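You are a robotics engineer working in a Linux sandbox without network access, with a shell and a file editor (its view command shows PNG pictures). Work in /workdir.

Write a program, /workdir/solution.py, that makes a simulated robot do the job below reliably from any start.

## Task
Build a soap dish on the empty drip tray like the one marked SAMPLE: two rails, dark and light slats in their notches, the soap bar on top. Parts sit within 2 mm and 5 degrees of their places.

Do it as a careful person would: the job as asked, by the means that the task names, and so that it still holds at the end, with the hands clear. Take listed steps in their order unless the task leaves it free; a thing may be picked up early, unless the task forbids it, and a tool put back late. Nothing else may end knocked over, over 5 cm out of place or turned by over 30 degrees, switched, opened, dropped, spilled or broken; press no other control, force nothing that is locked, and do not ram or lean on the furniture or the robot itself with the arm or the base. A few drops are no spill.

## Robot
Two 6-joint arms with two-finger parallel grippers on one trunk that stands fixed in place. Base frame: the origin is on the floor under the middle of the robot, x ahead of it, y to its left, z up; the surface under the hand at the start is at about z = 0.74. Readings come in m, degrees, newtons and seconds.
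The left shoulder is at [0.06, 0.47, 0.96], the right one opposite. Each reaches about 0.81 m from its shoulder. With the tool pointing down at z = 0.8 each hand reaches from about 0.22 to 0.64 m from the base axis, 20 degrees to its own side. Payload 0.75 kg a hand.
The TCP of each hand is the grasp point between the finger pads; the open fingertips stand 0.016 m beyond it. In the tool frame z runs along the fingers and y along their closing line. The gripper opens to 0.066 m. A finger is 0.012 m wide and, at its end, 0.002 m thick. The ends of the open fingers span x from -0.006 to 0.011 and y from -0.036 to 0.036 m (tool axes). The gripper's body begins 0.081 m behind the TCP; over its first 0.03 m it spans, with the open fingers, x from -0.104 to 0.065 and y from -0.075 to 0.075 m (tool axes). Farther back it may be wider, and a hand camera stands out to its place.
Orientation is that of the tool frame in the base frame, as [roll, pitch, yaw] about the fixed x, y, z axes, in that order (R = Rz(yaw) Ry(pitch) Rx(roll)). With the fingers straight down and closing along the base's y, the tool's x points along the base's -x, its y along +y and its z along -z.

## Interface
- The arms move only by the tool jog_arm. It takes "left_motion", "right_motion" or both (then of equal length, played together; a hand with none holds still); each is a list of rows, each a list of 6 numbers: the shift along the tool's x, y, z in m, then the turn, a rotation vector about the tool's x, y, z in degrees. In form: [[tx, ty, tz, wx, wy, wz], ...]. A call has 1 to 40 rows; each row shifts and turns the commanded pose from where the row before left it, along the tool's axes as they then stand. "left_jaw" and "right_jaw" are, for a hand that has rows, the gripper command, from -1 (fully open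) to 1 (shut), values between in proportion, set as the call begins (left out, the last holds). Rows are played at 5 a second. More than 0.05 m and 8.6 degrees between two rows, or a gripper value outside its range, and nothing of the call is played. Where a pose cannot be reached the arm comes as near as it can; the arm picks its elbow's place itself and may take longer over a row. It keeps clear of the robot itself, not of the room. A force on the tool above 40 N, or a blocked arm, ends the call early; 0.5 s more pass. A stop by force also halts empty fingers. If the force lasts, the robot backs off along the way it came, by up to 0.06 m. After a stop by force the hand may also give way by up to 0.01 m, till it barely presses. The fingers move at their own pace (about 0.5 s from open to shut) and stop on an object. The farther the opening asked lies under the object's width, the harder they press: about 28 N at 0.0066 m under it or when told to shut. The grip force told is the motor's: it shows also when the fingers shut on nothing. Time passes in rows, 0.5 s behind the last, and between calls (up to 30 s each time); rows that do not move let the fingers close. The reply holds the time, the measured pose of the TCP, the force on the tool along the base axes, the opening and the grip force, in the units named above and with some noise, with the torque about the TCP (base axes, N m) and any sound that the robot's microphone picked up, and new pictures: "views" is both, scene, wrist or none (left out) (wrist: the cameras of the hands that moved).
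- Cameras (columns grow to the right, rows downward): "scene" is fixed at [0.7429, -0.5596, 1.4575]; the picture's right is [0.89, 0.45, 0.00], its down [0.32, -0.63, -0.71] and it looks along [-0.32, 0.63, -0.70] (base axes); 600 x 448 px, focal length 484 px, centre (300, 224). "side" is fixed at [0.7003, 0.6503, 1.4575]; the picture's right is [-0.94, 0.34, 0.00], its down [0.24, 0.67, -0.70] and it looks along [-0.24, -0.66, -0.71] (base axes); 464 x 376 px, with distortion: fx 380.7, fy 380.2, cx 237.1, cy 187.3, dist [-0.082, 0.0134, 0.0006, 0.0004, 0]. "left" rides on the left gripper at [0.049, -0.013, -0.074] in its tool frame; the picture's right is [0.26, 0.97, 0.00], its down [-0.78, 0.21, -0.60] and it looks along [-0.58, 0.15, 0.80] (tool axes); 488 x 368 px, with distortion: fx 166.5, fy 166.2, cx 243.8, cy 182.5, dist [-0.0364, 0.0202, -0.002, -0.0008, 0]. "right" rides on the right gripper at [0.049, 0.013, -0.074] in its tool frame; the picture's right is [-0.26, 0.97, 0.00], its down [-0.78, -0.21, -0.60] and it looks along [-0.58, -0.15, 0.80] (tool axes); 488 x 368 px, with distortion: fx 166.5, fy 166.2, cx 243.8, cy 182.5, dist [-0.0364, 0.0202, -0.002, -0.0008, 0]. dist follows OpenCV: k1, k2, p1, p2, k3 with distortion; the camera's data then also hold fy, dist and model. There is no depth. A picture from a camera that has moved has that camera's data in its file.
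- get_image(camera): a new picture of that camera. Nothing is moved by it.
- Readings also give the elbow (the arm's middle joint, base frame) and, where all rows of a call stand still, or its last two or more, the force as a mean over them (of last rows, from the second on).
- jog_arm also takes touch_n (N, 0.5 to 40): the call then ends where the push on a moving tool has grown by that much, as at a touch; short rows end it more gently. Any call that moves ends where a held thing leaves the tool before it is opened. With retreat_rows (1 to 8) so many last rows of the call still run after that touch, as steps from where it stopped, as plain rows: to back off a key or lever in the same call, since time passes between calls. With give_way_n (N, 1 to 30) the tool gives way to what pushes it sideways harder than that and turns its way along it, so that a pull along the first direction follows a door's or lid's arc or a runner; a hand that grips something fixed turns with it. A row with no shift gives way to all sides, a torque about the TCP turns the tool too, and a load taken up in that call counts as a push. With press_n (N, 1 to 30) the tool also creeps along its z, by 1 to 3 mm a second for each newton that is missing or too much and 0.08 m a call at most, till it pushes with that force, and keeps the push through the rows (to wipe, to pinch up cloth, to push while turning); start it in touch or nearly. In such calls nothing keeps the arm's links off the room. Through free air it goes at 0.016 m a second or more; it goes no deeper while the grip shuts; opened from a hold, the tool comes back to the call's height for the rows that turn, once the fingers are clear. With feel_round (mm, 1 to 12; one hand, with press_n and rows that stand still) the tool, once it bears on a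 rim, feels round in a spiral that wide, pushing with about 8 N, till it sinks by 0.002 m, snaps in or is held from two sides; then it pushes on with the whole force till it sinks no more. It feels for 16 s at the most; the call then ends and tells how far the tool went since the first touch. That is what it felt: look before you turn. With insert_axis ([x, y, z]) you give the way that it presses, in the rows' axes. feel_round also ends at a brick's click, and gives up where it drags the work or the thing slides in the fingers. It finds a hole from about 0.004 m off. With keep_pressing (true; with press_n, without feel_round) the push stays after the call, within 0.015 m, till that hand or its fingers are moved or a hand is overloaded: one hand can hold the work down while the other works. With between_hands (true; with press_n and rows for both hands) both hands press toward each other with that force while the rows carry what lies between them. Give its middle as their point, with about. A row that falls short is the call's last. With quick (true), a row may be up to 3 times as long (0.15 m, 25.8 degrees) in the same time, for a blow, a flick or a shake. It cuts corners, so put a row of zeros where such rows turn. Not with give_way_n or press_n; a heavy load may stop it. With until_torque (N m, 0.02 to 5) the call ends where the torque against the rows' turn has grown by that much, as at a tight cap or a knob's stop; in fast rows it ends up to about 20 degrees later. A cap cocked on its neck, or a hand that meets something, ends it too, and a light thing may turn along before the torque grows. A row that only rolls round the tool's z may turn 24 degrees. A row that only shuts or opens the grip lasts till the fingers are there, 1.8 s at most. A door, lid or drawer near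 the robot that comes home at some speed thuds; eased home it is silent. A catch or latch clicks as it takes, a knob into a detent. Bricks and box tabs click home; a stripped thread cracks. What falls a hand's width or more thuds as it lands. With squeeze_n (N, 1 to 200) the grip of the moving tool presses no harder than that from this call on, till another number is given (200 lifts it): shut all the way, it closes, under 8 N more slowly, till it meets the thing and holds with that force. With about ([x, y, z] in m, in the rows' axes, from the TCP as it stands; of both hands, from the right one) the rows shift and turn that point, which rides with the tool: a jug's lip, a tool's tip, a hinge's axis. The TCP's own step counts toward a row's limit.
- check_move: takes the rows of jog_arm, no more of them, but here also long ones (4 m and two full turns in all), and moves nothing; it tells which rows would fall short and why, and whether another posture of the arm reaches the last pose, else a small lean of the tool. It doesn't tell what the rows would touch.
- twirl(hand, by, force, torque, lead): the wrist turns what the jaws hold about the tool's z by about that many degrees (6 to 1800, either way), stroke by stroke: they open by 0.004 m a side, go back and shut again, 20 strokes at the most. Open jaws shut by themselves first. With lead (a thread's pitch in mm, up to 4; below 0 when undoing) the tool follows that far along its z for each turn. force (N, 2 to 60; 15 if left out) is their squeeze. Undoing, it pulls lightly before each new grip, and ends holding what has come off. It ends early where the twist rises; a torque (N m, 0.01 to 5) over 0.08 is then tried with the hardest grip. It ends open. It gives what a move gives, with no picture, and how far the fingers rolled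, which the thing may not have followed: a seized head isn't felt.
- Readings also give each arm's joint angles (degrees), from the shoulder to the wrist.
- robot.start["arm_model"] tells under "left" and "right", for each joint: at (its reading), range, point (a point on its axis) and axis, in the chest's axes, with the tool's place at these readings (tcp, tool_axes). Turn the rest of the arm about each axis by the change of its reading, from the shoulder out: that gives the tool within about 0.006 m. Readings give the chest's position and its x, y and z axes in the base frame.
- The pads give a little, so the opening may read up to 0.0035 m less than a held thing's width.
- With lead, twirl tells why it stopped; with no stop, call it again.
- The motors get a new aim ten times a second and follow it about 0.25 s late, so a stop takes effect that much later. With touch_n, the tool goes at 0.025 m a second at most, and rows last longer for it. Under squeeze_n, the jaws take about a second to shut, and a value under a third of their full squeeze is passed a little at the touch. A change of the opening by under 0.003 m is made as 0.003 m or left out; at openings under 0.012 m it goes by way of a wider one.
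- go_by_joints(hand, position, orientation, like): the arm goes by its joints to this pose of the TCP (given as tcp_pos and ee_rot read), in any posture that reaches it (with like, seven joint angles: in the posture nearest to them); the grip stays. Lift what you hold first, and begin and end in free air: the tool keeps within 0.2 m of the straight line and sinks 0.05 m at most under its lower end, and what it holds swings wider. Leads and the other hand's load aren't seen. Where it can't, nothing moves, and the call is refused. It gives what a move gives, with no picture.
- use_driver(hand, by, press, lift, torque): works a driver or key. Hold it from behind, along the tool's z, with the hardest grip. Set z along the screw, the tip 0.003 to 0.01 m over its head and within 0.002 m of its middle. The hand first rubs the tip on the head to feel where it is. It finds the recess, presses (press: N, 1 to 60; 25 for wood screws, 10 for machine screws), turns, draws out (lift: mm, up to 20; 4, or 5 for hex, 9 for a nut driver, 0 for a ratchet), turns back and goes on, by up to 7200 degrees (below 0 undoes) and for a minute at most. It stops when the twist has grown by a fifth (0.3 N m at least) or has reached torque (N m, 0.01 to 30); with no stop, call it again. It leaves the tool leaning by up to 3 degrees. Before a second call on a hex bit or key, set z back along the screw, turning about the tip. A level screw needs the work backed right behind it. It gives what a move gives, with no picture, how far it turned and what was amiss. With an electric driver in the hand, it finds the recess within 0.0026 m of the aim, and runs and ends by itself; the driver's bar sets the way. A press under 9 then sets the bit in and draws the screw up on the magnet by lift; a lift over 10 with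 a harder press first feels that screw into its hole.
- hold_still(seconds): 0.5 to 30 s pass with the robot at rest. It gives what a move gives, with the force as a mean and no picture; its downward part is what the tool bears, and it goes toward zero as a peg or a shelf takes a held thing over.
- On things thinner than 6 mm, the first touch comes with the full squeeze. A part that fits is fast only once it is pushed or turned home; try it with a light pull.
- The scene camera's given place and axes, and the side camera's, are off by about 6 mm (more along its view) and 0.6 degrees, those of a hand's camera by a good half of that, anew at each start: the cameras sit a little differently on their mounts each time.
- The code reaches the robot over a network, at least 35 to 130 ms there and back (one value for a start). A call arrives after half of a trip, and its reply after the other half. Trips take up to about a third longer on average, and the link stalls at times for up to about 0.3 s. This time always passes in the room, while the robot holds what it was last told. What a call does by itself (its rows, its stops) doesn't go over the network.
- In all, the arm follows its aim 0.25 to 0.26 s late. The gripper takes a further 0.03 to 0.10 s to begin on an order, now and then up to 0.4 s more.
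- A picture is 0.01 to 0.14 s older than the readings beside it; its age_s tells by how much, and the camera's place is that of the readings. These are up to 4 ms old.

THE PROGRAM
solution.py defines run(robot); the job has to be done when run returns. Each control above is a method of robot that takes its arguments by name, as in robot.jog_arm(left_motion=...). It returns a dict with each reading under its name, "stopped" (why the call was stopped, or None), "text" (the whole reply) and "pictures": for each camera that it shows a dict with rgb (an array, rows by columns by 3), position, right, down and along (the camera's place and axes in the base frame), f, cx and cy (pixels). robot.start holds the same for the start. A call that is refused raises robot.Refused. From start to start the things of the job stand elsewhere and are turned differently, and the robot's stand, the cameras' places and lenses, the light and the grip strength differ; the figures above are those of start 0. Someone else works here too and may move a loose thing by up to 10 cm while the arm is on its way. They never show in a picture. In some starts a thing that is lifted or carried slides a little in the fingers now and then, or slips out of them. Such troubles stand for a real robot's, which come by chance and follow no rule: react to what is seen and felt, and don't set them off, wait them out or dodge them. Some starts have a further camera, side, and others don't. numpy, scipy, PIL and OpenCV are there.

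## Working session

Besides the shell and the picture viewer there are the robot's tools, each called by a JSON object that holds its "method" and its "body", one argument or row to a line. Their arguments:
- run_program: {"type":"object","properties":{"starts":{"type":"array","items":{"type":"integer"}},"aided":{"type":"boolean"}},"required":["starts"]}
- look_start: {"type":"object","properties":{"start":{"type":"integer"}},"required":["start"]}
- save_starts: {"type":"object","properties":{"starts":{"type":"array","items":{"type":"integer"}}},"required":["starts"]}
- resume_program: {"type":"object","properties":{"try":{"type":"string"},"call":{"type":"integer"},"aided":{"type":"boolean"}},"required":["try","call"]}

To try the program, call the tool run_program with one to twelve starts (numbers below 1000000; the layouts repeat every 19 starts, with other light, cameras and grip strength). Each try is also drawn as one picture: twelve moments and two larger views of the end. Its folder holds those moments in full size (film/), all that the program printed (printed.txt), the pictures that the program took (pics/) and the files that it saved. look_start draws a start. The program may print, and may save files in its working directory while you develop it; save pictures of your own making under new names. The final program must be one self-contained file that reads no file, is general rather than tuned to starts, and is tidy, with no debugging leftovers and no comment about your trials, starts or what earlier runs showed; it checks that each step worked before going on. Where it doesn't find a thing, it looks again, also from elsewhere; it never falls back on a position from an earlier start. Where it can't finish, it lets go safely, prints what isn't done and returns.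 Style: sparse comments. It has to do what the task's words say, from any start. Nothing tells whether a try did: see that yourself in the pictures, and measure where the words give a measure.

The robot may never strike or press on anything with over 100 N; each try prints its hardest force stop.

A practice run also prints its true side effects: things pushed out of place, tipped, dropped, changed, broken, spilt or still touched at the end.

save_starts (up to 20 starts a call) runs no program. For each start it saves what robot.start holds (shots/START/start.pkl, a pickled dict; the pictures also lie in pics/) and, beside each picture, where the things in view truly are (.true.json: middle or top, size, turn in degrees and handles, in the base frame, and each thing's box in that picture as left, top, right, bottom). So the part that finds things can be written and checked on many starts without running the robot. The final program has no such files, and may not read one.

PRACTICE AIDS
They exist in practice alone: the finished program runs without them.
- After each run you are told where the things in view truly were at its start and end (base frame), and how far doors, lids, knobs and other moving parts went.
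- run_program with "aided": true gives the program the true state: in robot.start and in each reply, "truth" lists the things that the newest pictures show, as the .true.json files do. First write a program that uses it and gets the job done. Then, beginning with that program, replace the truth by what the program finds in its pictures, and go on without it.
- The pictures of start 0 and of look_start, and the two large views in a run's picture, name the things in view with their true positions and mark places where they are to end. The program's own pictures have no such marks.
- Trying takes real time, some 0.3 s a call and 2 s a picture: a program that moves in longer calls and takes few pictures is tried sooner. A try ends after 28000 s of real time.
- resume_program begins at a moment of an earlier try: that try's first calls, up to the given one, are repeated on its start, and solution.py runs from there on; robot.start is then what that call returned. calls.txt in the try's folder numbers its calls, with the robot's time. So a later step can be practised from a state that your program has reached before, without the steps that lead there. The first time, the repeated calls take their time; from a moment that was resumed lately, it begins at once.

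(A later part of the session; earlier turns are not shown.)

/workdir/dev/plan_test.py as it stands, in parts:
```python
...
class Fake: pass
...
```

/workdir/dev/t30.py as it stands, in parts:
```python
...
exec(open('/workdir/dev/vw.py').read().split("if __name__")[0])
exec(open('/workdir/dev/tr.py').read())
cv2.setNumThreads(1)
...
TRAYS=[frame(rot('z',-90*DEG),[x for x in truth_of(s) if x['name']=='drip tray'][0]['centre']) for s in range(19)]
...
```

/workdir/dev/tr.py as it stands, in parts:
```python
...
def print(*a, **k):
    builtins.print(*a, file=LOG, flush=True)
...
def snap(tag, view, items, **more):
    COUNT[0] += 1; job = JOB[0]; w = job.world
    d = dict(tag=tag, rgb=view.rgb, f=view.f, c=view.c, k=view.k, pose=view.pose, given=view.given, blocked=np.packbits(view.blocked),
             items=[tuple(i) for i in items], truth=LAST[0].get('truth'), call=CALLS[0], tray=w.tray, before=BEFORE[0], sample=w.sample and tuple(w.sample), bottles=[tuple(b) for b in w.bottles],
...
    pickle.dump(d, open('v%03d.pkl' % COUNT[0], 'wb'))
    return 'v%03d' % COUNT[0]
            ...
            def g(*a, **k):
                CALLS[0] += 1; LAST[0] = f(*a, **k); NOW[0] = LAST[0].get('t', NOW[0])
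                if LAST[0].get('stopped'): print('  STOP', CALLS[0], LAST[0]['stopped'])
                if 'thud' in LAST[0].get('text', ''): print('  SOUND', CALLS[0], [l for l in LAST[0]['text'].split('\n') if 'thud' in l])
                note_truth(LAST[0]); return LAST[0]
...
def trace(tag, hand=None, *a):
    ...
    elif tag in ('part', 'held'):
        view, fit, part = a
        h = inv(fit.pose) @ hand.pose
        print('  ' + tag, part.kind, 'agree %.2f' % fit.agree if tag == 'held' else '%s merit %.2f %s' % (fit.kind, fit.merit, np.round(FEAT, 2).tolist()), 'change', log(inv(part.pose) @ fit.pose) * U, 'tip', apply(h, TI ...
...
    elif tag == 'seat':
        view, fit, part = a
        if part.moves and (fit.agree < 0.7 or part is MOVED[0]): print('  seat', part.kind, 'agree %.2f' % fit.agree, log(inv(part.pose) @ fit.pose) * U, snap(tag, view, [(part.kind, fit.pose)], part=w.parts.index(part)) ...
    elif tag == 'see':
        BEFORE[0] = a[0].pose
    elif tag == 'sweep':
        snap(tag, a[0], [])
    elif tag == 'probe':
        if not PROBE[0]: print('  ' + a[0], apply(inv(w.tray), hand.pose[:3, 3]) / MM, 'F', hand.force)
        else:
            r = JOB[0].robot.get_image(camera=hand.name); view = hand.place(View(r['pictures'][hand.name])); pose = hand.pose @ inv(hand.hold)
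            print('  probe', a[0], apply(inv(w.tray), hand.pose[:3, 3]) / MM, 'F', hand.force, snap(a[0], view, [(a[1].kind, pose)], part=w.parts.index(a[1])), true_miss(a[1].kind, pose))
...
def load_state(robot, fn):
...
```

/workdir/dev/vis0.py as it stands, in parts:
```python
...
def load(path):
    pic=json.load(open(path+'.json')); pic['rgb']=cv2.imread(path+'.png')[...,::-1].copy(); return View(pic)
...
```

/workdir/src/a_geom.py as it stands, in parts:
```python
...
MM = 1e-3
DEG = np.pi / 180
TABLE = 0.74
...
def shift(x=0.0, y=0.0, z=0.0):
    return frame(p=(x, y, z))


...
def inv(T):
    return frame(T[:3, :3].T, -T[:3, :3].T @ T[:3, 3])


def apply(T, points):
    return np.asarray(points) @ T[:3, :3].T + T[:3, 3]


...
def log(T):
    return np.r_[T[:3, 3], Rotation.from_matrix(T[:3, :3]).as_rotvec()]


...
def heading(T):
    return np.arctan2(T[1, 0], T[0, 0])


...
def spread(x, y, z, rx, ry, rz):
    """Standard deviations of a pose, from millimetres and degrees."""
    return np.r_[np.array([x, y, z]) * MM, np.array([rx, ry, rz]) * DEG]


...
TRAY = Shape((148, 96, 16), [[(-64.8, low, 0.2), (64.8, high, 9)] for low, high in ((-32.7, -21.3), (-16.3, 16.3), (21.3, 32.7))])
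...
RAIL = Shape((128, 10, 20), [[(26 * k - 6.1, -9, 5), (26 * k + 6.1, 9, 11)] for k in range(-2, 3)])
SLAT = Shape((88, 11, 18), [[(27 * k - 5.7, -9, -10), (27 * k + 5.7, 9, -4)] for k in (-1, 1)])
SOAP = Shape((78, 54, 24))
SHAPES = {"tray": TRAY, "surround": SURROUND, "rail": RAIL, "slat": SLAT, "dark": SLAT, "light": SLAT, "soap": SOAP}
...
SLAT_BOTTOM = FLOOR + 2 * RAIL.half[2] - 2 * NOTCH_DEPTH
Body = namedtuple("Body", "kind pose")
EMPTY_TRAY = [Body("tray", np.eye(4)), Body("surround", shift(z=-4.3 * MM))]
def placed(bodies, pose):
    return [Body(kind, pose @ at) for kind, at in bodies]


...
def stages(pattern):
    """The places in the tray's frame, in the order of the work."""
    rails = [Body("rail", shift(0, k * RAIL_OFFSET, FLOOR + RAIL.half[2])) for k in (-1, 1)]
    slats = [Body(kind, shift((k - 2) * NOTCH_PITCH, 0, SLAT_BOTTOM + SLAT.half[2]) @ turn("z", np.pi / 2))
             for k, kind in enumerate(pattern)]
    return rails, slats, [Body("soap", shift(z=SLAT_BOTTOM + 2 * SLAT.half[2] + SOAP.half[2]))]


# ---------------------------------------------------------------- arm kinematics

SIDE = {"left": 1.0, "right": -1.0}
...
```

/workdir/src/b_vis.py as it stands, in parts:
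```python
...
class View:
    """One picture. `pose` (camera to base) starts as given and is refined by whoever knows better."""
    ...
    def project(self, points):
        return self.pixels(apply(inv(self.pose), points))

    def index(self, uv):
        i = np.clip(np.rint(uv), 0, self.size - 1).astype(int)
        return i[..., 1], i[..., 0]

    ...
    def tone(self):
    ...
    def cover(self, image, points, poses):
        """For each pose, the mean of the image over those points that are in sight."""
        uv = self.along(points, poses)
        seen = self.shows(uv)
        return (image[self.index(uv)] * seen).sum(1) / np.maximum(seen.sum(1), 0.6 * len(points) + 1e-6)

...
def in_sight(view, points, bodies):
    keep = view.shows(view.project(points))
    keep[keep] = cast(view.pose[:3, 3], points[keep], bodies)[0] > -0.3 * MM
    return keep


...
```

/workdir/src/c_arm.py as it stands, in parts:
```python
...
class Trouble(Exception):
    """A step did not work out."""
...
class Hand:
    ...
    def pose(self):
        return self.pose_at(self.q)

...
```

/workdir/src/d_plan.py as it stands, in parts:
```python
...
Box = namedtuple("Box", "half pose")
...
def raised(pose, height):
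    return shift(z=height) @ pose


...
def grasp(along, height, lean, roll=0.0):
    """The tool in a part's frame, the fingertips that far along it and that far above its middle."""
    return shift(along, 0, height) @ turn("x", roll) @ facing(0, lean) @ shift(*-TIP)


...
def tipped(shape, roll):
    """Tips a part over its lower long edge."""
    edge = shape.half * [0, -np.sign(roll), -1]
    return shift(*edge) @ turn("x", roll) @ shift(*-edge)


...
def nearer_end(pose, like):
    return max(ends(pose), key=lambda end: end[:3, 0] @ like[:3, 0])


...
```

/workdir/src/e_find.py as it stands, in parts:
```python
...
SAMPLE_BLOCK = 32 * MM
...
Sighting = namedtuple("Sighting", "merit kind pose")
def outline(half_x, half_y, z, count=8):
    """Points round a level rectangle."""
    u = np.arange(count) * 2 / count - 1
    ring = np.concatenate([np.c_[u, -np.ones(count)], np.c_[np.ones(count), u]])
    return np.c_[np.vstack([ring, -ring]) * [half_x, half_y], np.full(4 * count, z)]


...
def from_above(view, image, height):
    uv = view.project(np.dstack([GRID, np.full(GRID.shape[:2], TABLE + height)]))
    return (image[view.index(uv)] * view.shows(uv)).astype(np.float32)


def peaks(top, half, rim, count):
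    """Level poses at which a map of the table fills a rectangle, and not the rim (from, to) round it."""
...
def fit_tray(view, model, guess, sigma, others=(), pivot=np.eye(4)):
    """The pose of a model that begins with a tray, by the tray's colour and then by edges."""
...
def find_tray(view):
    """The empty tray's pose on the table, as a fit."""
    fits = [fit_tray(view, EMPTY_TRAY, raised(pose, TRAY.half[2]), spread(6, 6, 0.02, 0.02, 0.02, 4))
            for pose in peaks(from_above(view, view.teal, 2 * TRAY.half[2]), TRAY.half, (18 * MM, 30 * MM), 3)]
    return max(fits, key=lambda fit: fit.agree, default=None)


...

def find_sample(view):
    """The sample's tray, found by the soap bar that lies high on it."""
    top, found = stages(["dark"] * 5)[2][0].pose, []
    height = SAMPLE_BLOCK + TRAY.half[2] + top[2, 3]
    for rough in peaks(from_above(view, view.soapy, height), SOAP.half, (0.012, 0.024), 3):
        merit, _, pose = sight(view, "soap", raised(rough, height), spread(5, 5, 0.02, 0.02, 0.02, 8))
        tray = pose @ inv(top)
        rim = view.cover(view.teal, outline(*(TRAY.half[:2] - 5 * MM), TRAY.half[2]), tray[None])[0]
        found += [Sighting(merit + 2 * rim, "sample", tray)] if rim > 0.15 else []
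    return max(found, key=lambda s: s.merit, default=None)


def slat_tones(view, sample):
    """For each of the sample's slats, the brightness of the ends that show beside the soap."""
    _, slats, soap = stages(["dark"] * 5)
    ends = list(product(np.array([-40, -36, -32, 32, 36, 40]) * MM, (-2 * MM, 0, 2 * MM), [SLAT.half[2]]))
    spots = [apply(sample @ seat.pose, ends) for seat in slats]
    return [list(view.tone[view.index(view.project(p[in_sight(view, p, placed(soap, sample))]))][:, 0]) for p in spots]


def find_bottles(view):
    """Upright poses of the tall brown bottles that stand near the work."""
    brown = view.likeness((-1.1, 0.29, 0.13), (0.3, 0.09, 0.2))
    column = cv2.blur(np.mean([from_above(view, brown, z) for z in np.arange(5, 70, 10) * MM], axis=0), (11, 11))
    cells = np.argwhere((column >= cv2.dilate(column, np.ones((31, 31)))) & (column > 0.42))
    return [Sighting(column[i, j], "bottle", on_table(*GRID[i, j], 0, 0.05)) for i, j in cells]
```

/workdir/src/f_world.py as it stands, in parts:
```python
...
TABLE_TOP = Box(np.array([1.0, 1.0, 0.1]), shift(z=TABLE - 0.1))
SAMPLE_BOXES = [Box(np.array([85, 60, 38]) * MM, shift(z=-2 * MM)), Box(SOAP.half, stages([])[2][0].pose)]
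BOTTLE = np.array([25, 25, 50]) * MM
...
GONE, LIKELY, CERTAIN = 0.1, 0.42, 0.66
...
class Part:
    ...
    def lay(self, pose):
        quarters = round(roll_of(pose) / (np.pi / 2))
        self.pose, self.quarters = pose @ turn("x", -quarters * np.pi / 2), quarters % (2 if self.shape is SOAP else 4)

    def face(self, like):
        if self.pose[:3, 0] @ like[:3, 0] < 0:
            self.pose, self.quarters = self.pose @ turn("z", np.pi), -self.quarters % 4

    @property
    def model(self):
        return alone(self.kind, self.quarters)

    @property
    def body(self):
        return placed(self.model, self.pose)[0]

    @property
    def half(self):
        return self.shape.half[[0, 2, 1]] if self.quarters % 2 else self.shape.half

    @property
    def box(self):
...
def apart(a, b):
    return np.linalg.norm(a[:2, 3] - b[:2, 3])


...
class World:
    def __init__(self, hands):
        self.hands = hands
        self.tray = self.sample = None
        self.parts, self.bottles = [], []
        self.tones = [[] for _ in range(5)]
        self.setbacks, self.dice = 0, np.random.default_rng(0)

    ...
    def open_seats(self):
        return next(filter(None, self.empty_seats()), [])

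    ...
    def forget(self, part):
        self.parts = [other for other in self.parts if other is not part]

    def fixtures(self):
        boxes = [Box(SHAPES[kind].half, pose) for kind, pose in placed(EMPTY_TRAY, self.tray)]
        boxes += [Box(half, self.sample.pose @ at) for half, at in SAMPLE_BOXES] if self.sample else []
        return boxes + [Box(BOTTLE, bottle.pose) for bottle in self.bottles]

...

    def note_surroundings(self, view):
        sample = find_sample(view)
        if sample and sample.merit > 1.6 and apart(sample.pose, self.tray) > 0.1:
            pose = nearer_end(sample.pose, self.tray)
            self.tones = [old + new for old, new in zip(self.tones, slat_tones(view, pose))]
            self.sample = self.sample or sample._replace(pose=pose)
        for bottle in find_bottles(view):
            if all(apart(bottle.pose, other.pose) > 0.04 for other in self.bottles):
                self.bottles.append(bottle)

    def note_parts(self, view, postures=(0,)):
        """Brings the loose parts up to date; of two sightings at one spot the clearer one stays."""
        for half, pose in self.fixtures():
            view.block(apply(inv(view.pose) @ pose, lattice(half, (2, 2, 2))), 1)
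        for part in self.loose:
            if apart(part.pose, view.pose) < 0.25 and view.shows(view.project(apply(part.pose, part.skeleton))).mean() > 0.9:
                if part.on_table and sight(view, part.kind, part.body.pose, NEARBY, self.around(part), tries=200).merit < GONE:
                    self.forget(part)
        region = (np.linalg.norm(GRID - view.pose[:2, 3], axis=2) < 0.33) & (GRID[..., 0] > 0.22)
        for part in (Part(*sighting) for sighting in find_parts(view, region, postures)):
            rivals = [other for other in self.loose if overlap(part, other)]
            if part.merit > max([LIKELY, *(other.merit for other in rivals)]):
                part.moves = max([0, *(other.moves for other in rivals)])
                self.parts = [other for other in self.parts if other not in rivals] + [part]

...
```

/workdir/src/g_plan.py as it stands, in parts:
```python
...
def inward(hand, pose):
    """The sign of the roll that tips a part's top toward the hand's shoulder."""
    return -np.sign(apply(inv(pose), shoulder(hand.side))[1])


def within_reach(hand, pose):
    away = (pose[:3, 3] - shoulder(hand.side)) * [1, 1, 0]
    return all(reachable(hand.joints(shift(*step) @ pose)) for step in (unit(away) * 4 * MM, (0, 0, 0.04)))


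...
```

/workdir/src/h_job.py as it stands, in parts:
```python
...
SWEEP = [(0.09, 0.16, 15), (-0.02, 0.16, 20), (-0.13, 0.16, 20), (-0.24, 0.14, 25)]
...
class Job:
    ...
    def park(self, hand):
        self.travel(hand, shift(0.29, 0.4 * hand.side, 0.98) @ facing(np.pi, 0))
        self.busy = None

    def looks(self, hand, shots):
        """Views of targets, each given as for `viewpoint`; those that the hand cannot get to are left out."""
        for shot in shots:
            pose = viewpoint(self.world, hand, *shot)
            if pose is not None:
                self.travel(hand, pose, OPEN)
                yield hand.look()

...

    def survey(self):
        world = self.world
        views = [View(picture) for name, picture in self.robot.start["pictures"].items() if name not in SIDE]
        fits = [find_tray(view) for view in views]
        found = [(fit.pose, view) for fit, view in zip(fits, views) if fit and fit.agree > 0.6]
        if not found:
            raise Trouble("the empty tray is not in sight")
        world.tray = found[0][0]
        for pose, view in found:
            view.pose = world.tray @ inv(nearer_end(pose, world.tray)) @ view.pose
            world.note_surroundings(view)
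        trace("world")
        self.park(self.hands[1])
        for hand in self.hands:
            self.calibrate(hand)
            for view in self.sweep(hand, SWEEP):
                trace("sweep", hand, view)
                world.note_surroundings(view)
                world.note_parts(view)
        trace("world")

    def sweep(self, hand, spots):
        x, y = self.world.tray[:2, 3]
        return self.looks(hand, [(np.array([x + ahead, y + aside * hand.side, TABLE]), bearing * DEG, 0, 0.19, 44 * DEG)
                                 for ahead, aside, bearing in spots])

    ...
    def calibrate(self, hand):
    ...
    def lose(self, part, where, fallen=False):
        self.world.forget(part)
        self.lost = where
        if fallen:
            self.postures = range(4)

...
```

```bash
cd /workdir && python - <<'E'
import sys; sys.path.insert(0,'/tmp'); from ed import *
sub('a_geom.py','''    return rails, slats, [Body("soap", shift(z=SLAT_BOTTOM + 2 * SLAT.half[2] + SOAP.half[2]))]
''','''    return rails, slats, [Body("soap", shift(z=SLAT_BOTTOM + 2 * SLAT.half[2] + SOAP.half[2]))]


DISH = [EMPTY_TRAY[0], *(body for stage in stages(["slat"] * 5) for body in stage)]
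''')
cut('e_find.py','def find_sample','def find_bottles','''def find_sample(view):
    """The sample's tray, found by the soap bar that lies high on it."""
    top, found = DISH[-1].pose, []
    height = SAMPLE_BLOCK + TRAY.half[2] + top[2, 3]
    for rough in peaks(from_above(view, view.soapy, height), SOAP.half, (0.012, 0.024), 3):
        tray = raised(rough, height) @ inv(top)
        if view.cover(view.teal, outline(*(TRAY.half[:2] - 5 * MM), TRAY.half[2]), tray[None])[0] > 0.08:
            fit = fit_tray(view, DISH, tray, spread(8, 8, 0.02, 0.02, 0.02, 10))
            teal = TRAY.skin[in_sight(view, apply(fit.pose, TRAY.skin), placed(DISH, fit.pose))]
            found.append(Sighting(fit.agree * view.cover(view.teal, teal, fit.pose[None])[0], "sample", fit.pose))
    return max(found, key=lambda s: s.merit, default=None)


def slat_tones(view, sample):
    """For each of the sample's slats, the brightness of the ends that show beside the soap."""
    ends = list(product(np.array([-40, -36, -32, 32, 36, 40]) * MM, (-2 * MM, 0, 2 * MM), [SLAT.half[2]]))
    spots = [apply(sample @ pose, ends) for kind, pose in DISH if kind == "slat"]
    return [list(view.tone[view.index(view.project(p[in_sight(view, p, placed(DISH, sample))]))][:, 0]) for p in spots]


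''')
sub('f_world.py','SAMPLE_BOXES = [Box(np.array([85, 60, 38]) * MM, shift(z=-2 * MM)), Box(SOAP.half, stages([])[2][0].pose)]',
'''SAMPLE_BOXES = [Box(np.array([85, 85, 16]) * MM, shift(z=-24 * MM)), Box(np.array([80, 54, 20]) * MM, shift(z=10 * MM)),
                Box(SOAP.half, DISH[-1].pose)]''')
sub('f_world.py','''        boxes = [Box(SHAPES[kind].half, pose) for kind, pose in placed(EMPTY_TRAY, self.tray)]
''','''        boxes = [] if self.tray is None else [Box(SHAPES[kind].half, pose) for kind, pose in placed(EMPTY_TRAY, self.tray)]
''')
cut('f_world.py','    def note_surroundings','        for bottle in find_bottles','''    def note_overview(self, view):
        """Takes the tray's place from the first view that shows it, and sets later views right by it."""
        fit = find_tray(view)
        if fit and fit.agree > 0.6:
            self.tray = fit.pose if self.tray is None else self.tray
            view.pose = self.tray @ inv(nearer_end(fit.pose, self.tray)) @ view.pose
        sample = find_sample(view)
        if sample and sample.merit > (self.sample.merit if self.sample else 0.3):
            self.sample = sample
        self.note_bottles(view)

    def read_sample(self, view):
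        fit = fit_tray(view, DISH, self.sample.pose, spread(7, 7, 1, 0.5, 0.5, 4))
        trace("sample", None, view, fit)
        if fit.agree > 0.5:
            self.sample = self.sample._replace(pose=nearer_end(fit.pose, self.tray))
            self.tones = [old + new for old, new in zip(self.tones, slat_tones(view, self.sample.pose))]

    def note_bottles(self, view):
''')
sub('f_world.py','''    @property
    def pattern(self):
        tones = [np.median(values) for values in self.tones]
        return ["dark" if tone < (min(tones) + max(tones)) / 2 else "light" for tone in tones]
''','''    @property
    def pattern(self):
        """The kinds of the sample's slats; None while one of them is in doubt."""
        tones = [np.median(values) + 0.22 if len(values) > 5 else 0 for values in self.tones]
        return ["dark" if tone < 0 else "light" for tone in tones] if min(map(abs, tones)) > 0.12 else None
''')
sub('f_world.py','self.parts, self.bottles = [], []','self.parts, self.bottles, self.ghosts = [], [], []')
sub('f_world.py','''            if part.merit > max([LIKELY, *(other.merit for other in rivals)]):
''','''            least = CERTAIN if any(apart(part.pose, ghost) < 0.03 for ghost in self.ghosts) else LIKELY
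            if part.merit > max([least, *(other.merit for other in rivals)]):
''')
cut('h_job.py','    def survey(self)','    def sweep','''    def overviews(self):
        """Views of the whole table: the first ones, new ones with the arms out of the way, then the hands' own."""
        fixed = [name for name in self.robot.start["pictures"] if name not in SIDE]
        yield [View(self.robot.start["pictures"][name]) for name in fixed]
        for hand in self.hands:
            self.park(hand)
        yield [View(self.robot.get_image(camera=name)["pictures"][name]) for name in fixed]
        for hand, x in product(self.hands, (0.55, 0.7)):
            yield self.looks(hand, [(np.array([x, 0.03 * hand.side, TABLE]), 0, 0, 0.28, 44 * DEG)])

    def survey(self):
        world = self.world
        for views in self.overviews():
            for view in views:
                world.note_overview(view)
            if world.tray is not None and world.sample:
                break
        else:
            raise Trouble("the empty tray and the sample cannot both be found")
        trace("world")
        self.park(self.hands[1])
        for hand in self.hands:
            self.calibrate(hand)
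            for bearing in (-10, 20, -35):
                if not world.pattern:
                    for view in self.looks(hand, [(world.sample.pose[:3, 3], bearing * DEG, 0, 0.15, 44 * DEG)]):
                        world.read_sample(view)
            for view in self.sweep(hand, SWEEP):
                trace("sweep", hand, view)
                world.note_bottles(view)
                world.note_parts(view)
        trace("world")
        if not world.pattern:
            raise Trouble("the sample's slats cannot be told apart")

''')
sub('h_job.py','''        self.world.forget(part)
        self.lost = where
''','''        self.world.forget(part)
        self.world.ghosts.append(where)
        self.lost = where
''')
s=open('dev/tr.py').read()
s=s.replace("    elif tag == 'see':","    elif tag == 'sample':\n        print('SAMPLE agree %.2f' % a[1].agree, log(inv(w.sample.pose) @ a[1].pose) * U, snap(tag, a[0], placed(DISH, a[1].pose)))\n    elif tag == 'see':")
open('dev/tr.py','w').write(s)
E
cat > dev/t36.py <<'E'
exec(open('/workdir/dev/t30.py').read().split("if 't30'")[0])
for s in range(int(sys.argv[1]),int(sys.argv[2])):
    st=pickle.load(open(f'shots/{s}/start.pkl','rb')); out=[]
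    for c in ('scene','side'):
        if c not in st['pictures']: continue
        v=View(st['pictures'][c]); w=World([]); w.note_overview(v); f=find_sample(v)
        out.append('%s %s %s'%(c,w.tray is not None,f and ('%.2f'%f.merit,((f.pose-(w.tray if w.tray is not None else TRAYS[s%19]))[:2,3]/MM).round().tolist(),round(heading(f.pose)/DEG)%180)))
    print(s,*out)
E
ls shots | tr '\n' ' '; (OMP_NUM_THREADS=1 python dev/t36.py 0 10 > /tmp/a.txt & OMP_NUM_THREADS=1 python dev/t36.py 10 19 > /tmp/b.txt; wait); cat /tmp/a.txt /tmp/b.txt
python - <<'E'
exec(open('/workdir/dev/plan_test.py').read().split("if 'plan_test'")[0])
st=pickle.load(open('shots/9/start.pkl','rb')); print([j['range'] for j in st['arm_model']['left']['joints']] if 'joints' in st['arm_model']['left'] else st['arm_model']['left'])
fn=sorted(glob.glob('runs/024_start9/state*.pkl')); print([f[-7:-4] for f in fn][:6]); job=load_state(Fake(),fn[2]); w=job.world; h=job.hands[0]; print(h.error/np.r_[[DEG]*6,[MM]*3,DEG], w.tray[:2,3])
seat=w.open_seats()[0]
for along in (-10.5,-36.5,-58):
    row=[]
    for lean in (15,20,27,33,38,42):
        hold=grasp(along*MM,3.5*MM,lean*DEG)
        r=next((r for r in np.arange(10,35,.5) for g in ends(w.tray@seat.pose) if within_reach(h,g@tipped(RAIL,r*DEG*inward(h,g))@hold)),None); row.append(r and float(r))
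    print(along,row)
E
grep -a '^MOVE' runs/024_start9/log.txt
```

```text
0 1 10 11 12 13 14 15 16 17 18 2 3 4 5 6 7 8 9 0 scene True ('0.46', [215.0, -80.0], 60) side True ('0.43', [213.0, -81.0], 59)
1 scene True ('0.40', [237.0, -47.0], 70) side True ('0.45', [234.0, -48.0], 70)
2 scene True ('0.49', [232.0, 37.0], 68) side True ('0.19', [233.0, 40.0], 64)
3 scene True ('0.48', [196.0, 9.0], 91) side True ('0.29', [192.0, 10.0], 90)
4 scene True ('0.43', [157.0, 136.0], 101) side True ('0.14', [162.0, 135.0], 109)
5 scene True ('0.43', [197.0, 8.0], 52) side True ('0.29', [201.0, 8.0], 51)
6 scene True ('0.39', [164.0, 47.0], 106) side True ('0.44', [163.0, 47.0], 105)
7 scene True ('0.35', [232.0, 1.0], 80) side True ('0.32', [235.0, -4.0], 81)
8 scene True ('0.67', [221.0, 50.0], 119) side True ('0.44', [219.0, 53.0], 120)
9 scene True ('0.31', [208.0, 73.0], 72) side True ('0.37', [210.0, 74.0], 73)
10 scene True ('0.48', [190.0, -124.0], 58) side True ('0.45', [195.0, -126.0], 59)
11 scene True ('0.39', [177.0, 10.0], 86) side True ('0.11', [191.0, 17.0], 76)
12 scene True ('0.32', [207.0, -6.0], 73) side True ('0.35', [210.0, -3.0], 73)
13 scene True ('0.39', [194.0, 37.0], 84) side True ('0.51', [198.0, 34.0], 84)
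14 scene True ('0.33', [236.0, 33.0], 91) side True ('0.33', [240.0, 32.0], 93)
15 scene True ('0.40', [199.0, -24.0], 101) side True ('0.48', [201.0, -22.0], 102)
16 scene True ('0.37', [182.0, 72.0], 84) side True ('0.37', [180.0, 74.0], 85)
17 scene True ('0.56', [235.0, 69.0], 110) side True ('0.32', [229.0, 65.0], 111)
18 scene True ('0.41', [200.0, -52.0], 87) side True ('0.32', [199.0, -52.0], 87)
{'at': [38.99, 0.91, 0.0, 89.92, 0.12, 89.87, 38.94], 'range': [[-175.0, 175.0], [-104.0, 70.0], [0.0, 0.0], [2.0, 178.0], [-175.0, 175.0], [-105.0, 126.0], [-175.0, 175.0]], 'point': [[0.06, 0.47, -0.048], [0.06, 0.47, 0.0], [0.06, 0.47, 0.0], [0.11, 0.4295, 0.299], [0.2654, 0.3037, 0.2961], [0.3432, 0.2408, 0.2947], [0.342, 0.2414, 0.1899]], 'axis': [[0.0, 0.0, -1.0], [0.6291, 0.7773, 0.0], [0.0, 0.0, 0.0], [0.6291, 0.7773, 0.0], [-0.7772, 0.6291, 0.0144], [0.6291, 0.7773, -0.002], [0.0107, -0.0061, 0.9999]], 'slides': [False, False, False, False, False, False, False], 'tcp': [0.3411, 0.242, 0.095], 'tool_axes': [[-1.0, 0.0, 0.0099], [0.0001, 1.0, 0.0061], [-0.0099, 0.0061, -0.9999]]}
['031', '060', '078', '107', '115', '116']
[-0.3 -0.1 -0.1  2.7  1.3 -1.9  3.4 -2.3  0.4  0.3] [0.6 0.1]
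-10.5 [29.0, 26.5, 24.5, 24.0, 24.5, 25.5]
-36.5 [24.0, 22.0, 20.0, 19.5, 20.0, 21.0]
-58 [20.0, 18.5, 17.0, 16.5, 17.0, 17.5]
MOVE 31 t104 rail [-118  -79] l c0.0 a-11 l38 p0 SEAT [-27   0] r10.0
MOVE 60 t166 rail [-256 -215] r c10.3 a0 l33 p0 STAGE
MOVE 78 t205 rail [-272 -202] l c7.5 a-11 l38 p0 SEAT [27  0] r25.0
MOVE 107 t279 rail [24  0] l c23.2 a-52 l24 p-20 STAGE
```

```bash
cd /workdir; wc -l src/*.py dev/tr.py dev/x4.py; cat dev/build.sh; cat dev/x4.py; cat dev/tr.py; cat /tmp/ed.py
```

```text
  188 src/a_geom.py
  302 src/b_vis.py
  149 src/c_arm.py
  126 src/d_plan.py
  187 src/e_find.py
  176 src/f_world.py
  153 src/g_plan.py
  417 src/h_job.py
  111 dev/tr.py
   13 dev/x4.py
 1822 total
#!/bin/bash
cd /workdir; cat src/[a-z]_*.py "$@" > solution.py; python -c "import ast;ast.parse(open('solution.py').read())"


def run(robot):
    robot = watch(robot); PROBE[0] = False
    job = Job(robot); JOB.append(job)
    try:
        job.survey()
        trace('state')
        job.build()
        job.busy and job.park(job.busy)
    except Exception as e:
        import traceback; print('GAVE UP', traceback.format_exc()); builtins.print(repr(e)[:100])
    builtins.print('seated', len(job.world.seated), 't', NOW[0])


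import pickle, time, sys
np.set_printoptions(precision=1, suppress=True, linewidth=170)
U = np.array([1e3] * 3 + [1 / DEG] * 3)
import builtins
LOG = sys.stdout if 'cv2' in globals() and 'montage' in globals() else open('log.txt', 'a')
def print(*a, **k):
    builtins.print(*a, file=LOG, flush=True)
MOVED = [None]; COUNT = [0]; JOB = []; CALLS = [0]; LAST = [{}]; BEFORE = [None]; NOW = [0.0]; TRUTH = {}; PROBE = [False]
def snap(tag, view, items, **more):
    COUNT[0] += 1; job = JOB[0]; w = job.world
    d = dict(tag=tag, rgb=view.rgb, f=view.f, c=view.c, k=view.k, pose=view.pose, given=view.given, blocked=np.packbits(view.blocked),
             items=[tuple(i) for i in items], truth=LAST[0].get('truth'), call=CALLS[0], tray=w.tray, before=BEFORE[0], sample=w.sample and tuple(w.sample), bottles=[tuple(b) for b in w.bottles],
             parts=[(p.kind, p.body.pose, p.seat and p.seat.pose) for p in w.parts], hands=[(h.name, h.q, h.pose, h.mount, h.gap, h.hold, h.error, h.force) for h in job.hands], busy=job.busy and job.busy.name, **more)
    pickle.dump(d, open('v%03d.pkl' % COUNT[0], 'wb'))
    return 'v%03d' % COUNT[0]
def watch(robot):
    class R:
        start = robot.start; Refused = robot.Refused
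        def __getattr__(self, n):
            f = getattr(robot, n)
            def g(*a, **k):
                CALLS[0] += 1; LAST[0] = f(*a, **k); NOW[0] = LAST[0].get('t', NOW[0])
                if LAST[0].get('stopped'): print('  STOP', CALLS[0], LAST[0]['stopped'])
                if 'thud' in LAST[0].get('text', ''): print('  SOUND', CALLS[0], [l for l in LAST[0]['text'].split('\n') if 'thud' in l])
                note_truth(LAST[0]); return LAST[0]
            return g
    note_truth(robot.start)
    return R()
def note_truth(r):
    for t in r.get('truth') or []:
        if t['name'] == 'drip tray': TRUTH['tray'] = frame(rot('z', t['yaw'] * DEG), t['centre'])
def kind_name(n):
    return 'rail' if 'rail' in n else 'soap' if 'soap bar' in n else n.split()[0] if 'slat' in n else None
def true_miss(kind, pose):
    T = [t for t in LAST[0].get('truth') or [] if kind_name(t['name']) == kind]
    if not T or 'tray' not in TRUTH: return ''
    tr = min(ends(TRUTH['tray']), key=lambda e: abs(wrap(heading(e) - heading(JOB[0].world.tray))))
    pose = tr @ inv(JOB[0].world.tray) @ pose
    t = min(T, key=lambda t: np.linalg.norm(t['centre'] - pose[:3, 3]))
    return 'TRUE %s %s tilt %s d %s %.1f' % ((np.array(t['centre']) - tr[:3, 3]) * 1000, t.get('yaw'), t.get('tilt'), (pose[:3, 3] - t['centre']) / MM, wrap(heading(pose) - t.get('yaw', 0) * DEG, np.pi) / DEG)
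def true_offset(m):
    T = [t for t in LAST[0].get('truth') or [] if kind_name(t['name']) == m.seat.kind]
    if not T or 'tray' not in TRUTH: return ''
    g = min(ends(TRUTH['tray']), key=lambda e: abs(wrap(heading(e) - heading(JOB[0].world.tray)))) @ inv(JOB[0].world.tray) @ m.goal
    t = min(T, key=lambda t: np.linalg.norm(t['centre'] - g[:3, 3]))
    return ' TRUE %s yaw %.0f tilt %s' % (apply(inv(g), t['centre']) / MM * [1, np.sign(m.roll), 1], wrap(t['yaw'] * DEG - heading(g), np.pi) / DEG, t.get('tilt'))
def trace(tag, hand=None, *a):
    w = JOB[0].world
    if tag == 'tray':
        view, fit = a
        print('  tray', hand.name, 'agree %.2f' % fit.agree, 'inn', log(inv(w.tray) @ fit.pose) * U, 'err', hand.error[:6] / DEG, hand.error[6:9] / MM, round(hand.error[9] / DEG, 2), snap(tag, view, [('tray', w.tray)]))
    elif tag in ('part', 'held'):
        view, fit, part = a
        h = inv(fit.pose) @ hand.pose
        print('  ' + tag, part.kind, 'agree %.2f' % fit.agree if tag == 'held' else '%s merit %.2f %s' % (fit.kind, fit.merit, np.round(FEAT, 2).tolist()), 'change', log(inv(part.pose) @ fit.pose) * U, 'tip', apply(h, TIP) / MM, 'lean %.1f' % (np.arctan2(h[0, 2], -h[2, 2]) / DEG),
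              snap(tag, view, placed(part.model, fit.pose), part=w.parts.index(part)), true_miss(part.kind, fit.pose))
    elif tag == 'seat':
        view, fit, part = a
        if part.moves and (fit.agree < 0.7 or part is MOVED[0]): print('  seat', part.kind, 'agree %.2f' % fit.agree, log(inv(part.pose) @ fit.pose) * U, snap(tag, view, [(part.kind, fit.pose)], part=w.parts.index(part)) if part is MOVED[0] else '', true_miss(part.kind, fit.pose))
    elif tag == 'sample':
        print('SAMPLE agree %.2f' % a[1].agree, log(inv(w.sample.pose) @ a[1].pose) * U, snap(tag, a[0], placed(DISH, a[1].pose)))
    elif tag == 'see':
        BEFORE[0] = a[0].pose
    elif tag == 'sweep':
        snap(tag, a[0], [])
    elif tag == 'probe':
        if not PROBE[0]: print('  ' + a[0], apply(inv(w.tray), hand.pose[:3, 3]) / MM, 'F', hand.force)
        else:
            r = JOB[0].robot.get_image(camera=hand.name); view = hand.place(View(r['pictures'][hand.name])); pose = hand.pose @ inv(hand.hold)
            print('  probe', a[0], apply(inv(w.tray), hand.pose[:3, 3]) / MM, 'F', hand.force, snap(a[0], view, [(a[1].kind, pose)], part=w.parts.index(a[1])), true_miss(a[1].kind, pose))
    elif tag == 'world':
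        print('WORLD t %.0f tray' % NOW[0], w.tray[:2, 3] / MM, '%.1f' % (heading(w.tray) / DEG), 'sample', w.sample and ('%.2f' % w.sample.merit, (w.sample.pose - w.tray)[:2, 3] / MM), [round(float(np.median(t)), 2) if t else None for t in w.tones], 'bottles', [((b.pose - w.tray)[:2, 3] / MM).round().tolist() for b in w.bottles])
        print('   ', ' | '.join('%s%s %.2f %s %d' % (p.kind, '*' if p.seat else '/%d' % p.quarters * bool(p.quarters), p.merit, ((p.pose - w.tray)[:2, 3] / MM).round().astype(int), heading(p.pose) / DEG) for p in w.parts))
    elif tag in ('down', 'shut'):
        print('  ' + tag, 'miss', (hand.pose[:3, 3] - a[0][:3, 3]) / MM, 'F', hand.force, 'gap %.1f' % (hand.gap / MM))
    elif tag == 'lag':
        pass
    elif tag == 'step':
        m = a[1]; txt = ''
        if PROBE[0]:
            r = JOB[0].robot.get_image(camera=hand.name); view = hand.place(View(r['pictures'][hand.name])); txt = snap('step', view, [(m.seat.kind, hand.pose @ inv(hand.hold))], goal=m.goal, roll=m.roll) + true_offset(m)
        print('  step', a[0].offset_now(m), 'F', hand.force, txt)
    elif tag == 'move':
        m = a[0]; tip = apply(m.hold, TIP); MOVED[0] = m.part; s = m.setting
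        print('MOVE', CALLS[0], 't%.0f' % NOW[0], m.part.kind + '/%d' % m.part.quarters * bool(m.part.quarters), ((m.start - w.tray)[:2, 3] / MM).round().astype(int), hand.name[0], 'c%.1f' % m.cost, 'a%.0f' % (tip[0] / MM), 'l%.0f' % (np.arcsin(m.hold[0, 2]) / DEG), 'p%.0f' % (np.arcsin(m.hold[2, 1]) / DEG),
              'SEAT %s r%.1f' % (((s.goal - w.tray)[:2, 3] / MM).round().astype(int), s.roll / DEG) if s else 'STAGE')
    elif tag == 'stage':
        print('  stage', ((a[0] - w.tray)[:2, 3] / MM).round(), round(heading(a[0]) / DEG))
    elif tag == 'state':
        save_state(JOB[0], 'state%03d.pkl' % CALLS[0])
    else:
        print(tag, getattr(hand, 'name', hand), *a)
def plain(v):
    return ('__' + type(v).__name__, tuple(v)) if isinstance(v, (Body, Sighting)) else [plain(x) for x in v] if isinstance(v, list) else v
def rich(v):
    return globals()[v[0][2:]](*v[1]) if isinstance(v, tuple) and isinstance(v[0], str) and v[0][:2] == '__' else [rich(x) for x in v] if isinstance(v, list) else v
def save_state(job, fn):
    f = lambda o, skip: {k: plain(v) for k, v in o.__dict__.items() if k not in skip}
    pickle.dump(dict(job=f(job, ('robot', 'hands', 'world', 'busy')), world=f(job.world, ('hands', 'parts')), calls=CALLS[0], busy=job.busy and job.busy.name, truth=TRUTH,
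                     parts=[f(p, ('shape',)) for p in job.world.parts], hands=[f(h, ('robot', 'load')) for h in job.hands], loads=[h.load and job.world.parts.index(h.load) for h in job.hands]), open(fn, 'wb'))
def load_state(robot, fn):
    d = pickle.load(open(fn, 'rb')); CALLS[0] = d['calls']; TRUTH.update(d['truth'])
    def make(cls, fields, **more):
        o = cls.__new__(cls); o.__dict__.update({k: rich(v) for k, v in fields.items()}, **more); return o
    hands = [make(Hand, h, robot=robot) for h in d['hands']]
    world = make(World, d['world'], hands=hands, parts=[make(Part, p, shape=SHAPES[p['kind']]) for p in d['parts']])
    for h, k in zip(hands, d['loads']): h.load = None if k is None else world.parts[k]
    JOB.append(make(Job, d['job'], robot=robot, hands=hands, world=world, busy=next((h for h in hands if h.name == d['busy']), None)))
    return JOB[0]
def sub(fn, old, new):
    fn='/workdir/src/'+fn; s=open(fn).read(); assert s.count(old)==1,(fn,old,s.count(old)); open(fn,'w').write(s.replace(old,new))
def cut(fn, a, b, new):
    fn='/workdir/src/'+fn; s=open(fn).read(); assert s.count(a)==1,(fn,a,s.count(a)); i=s.index(a); j=s.index(b,i+1) if b else len(s); open(fn,'w').write(s[:i]+new+s[j:])
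```

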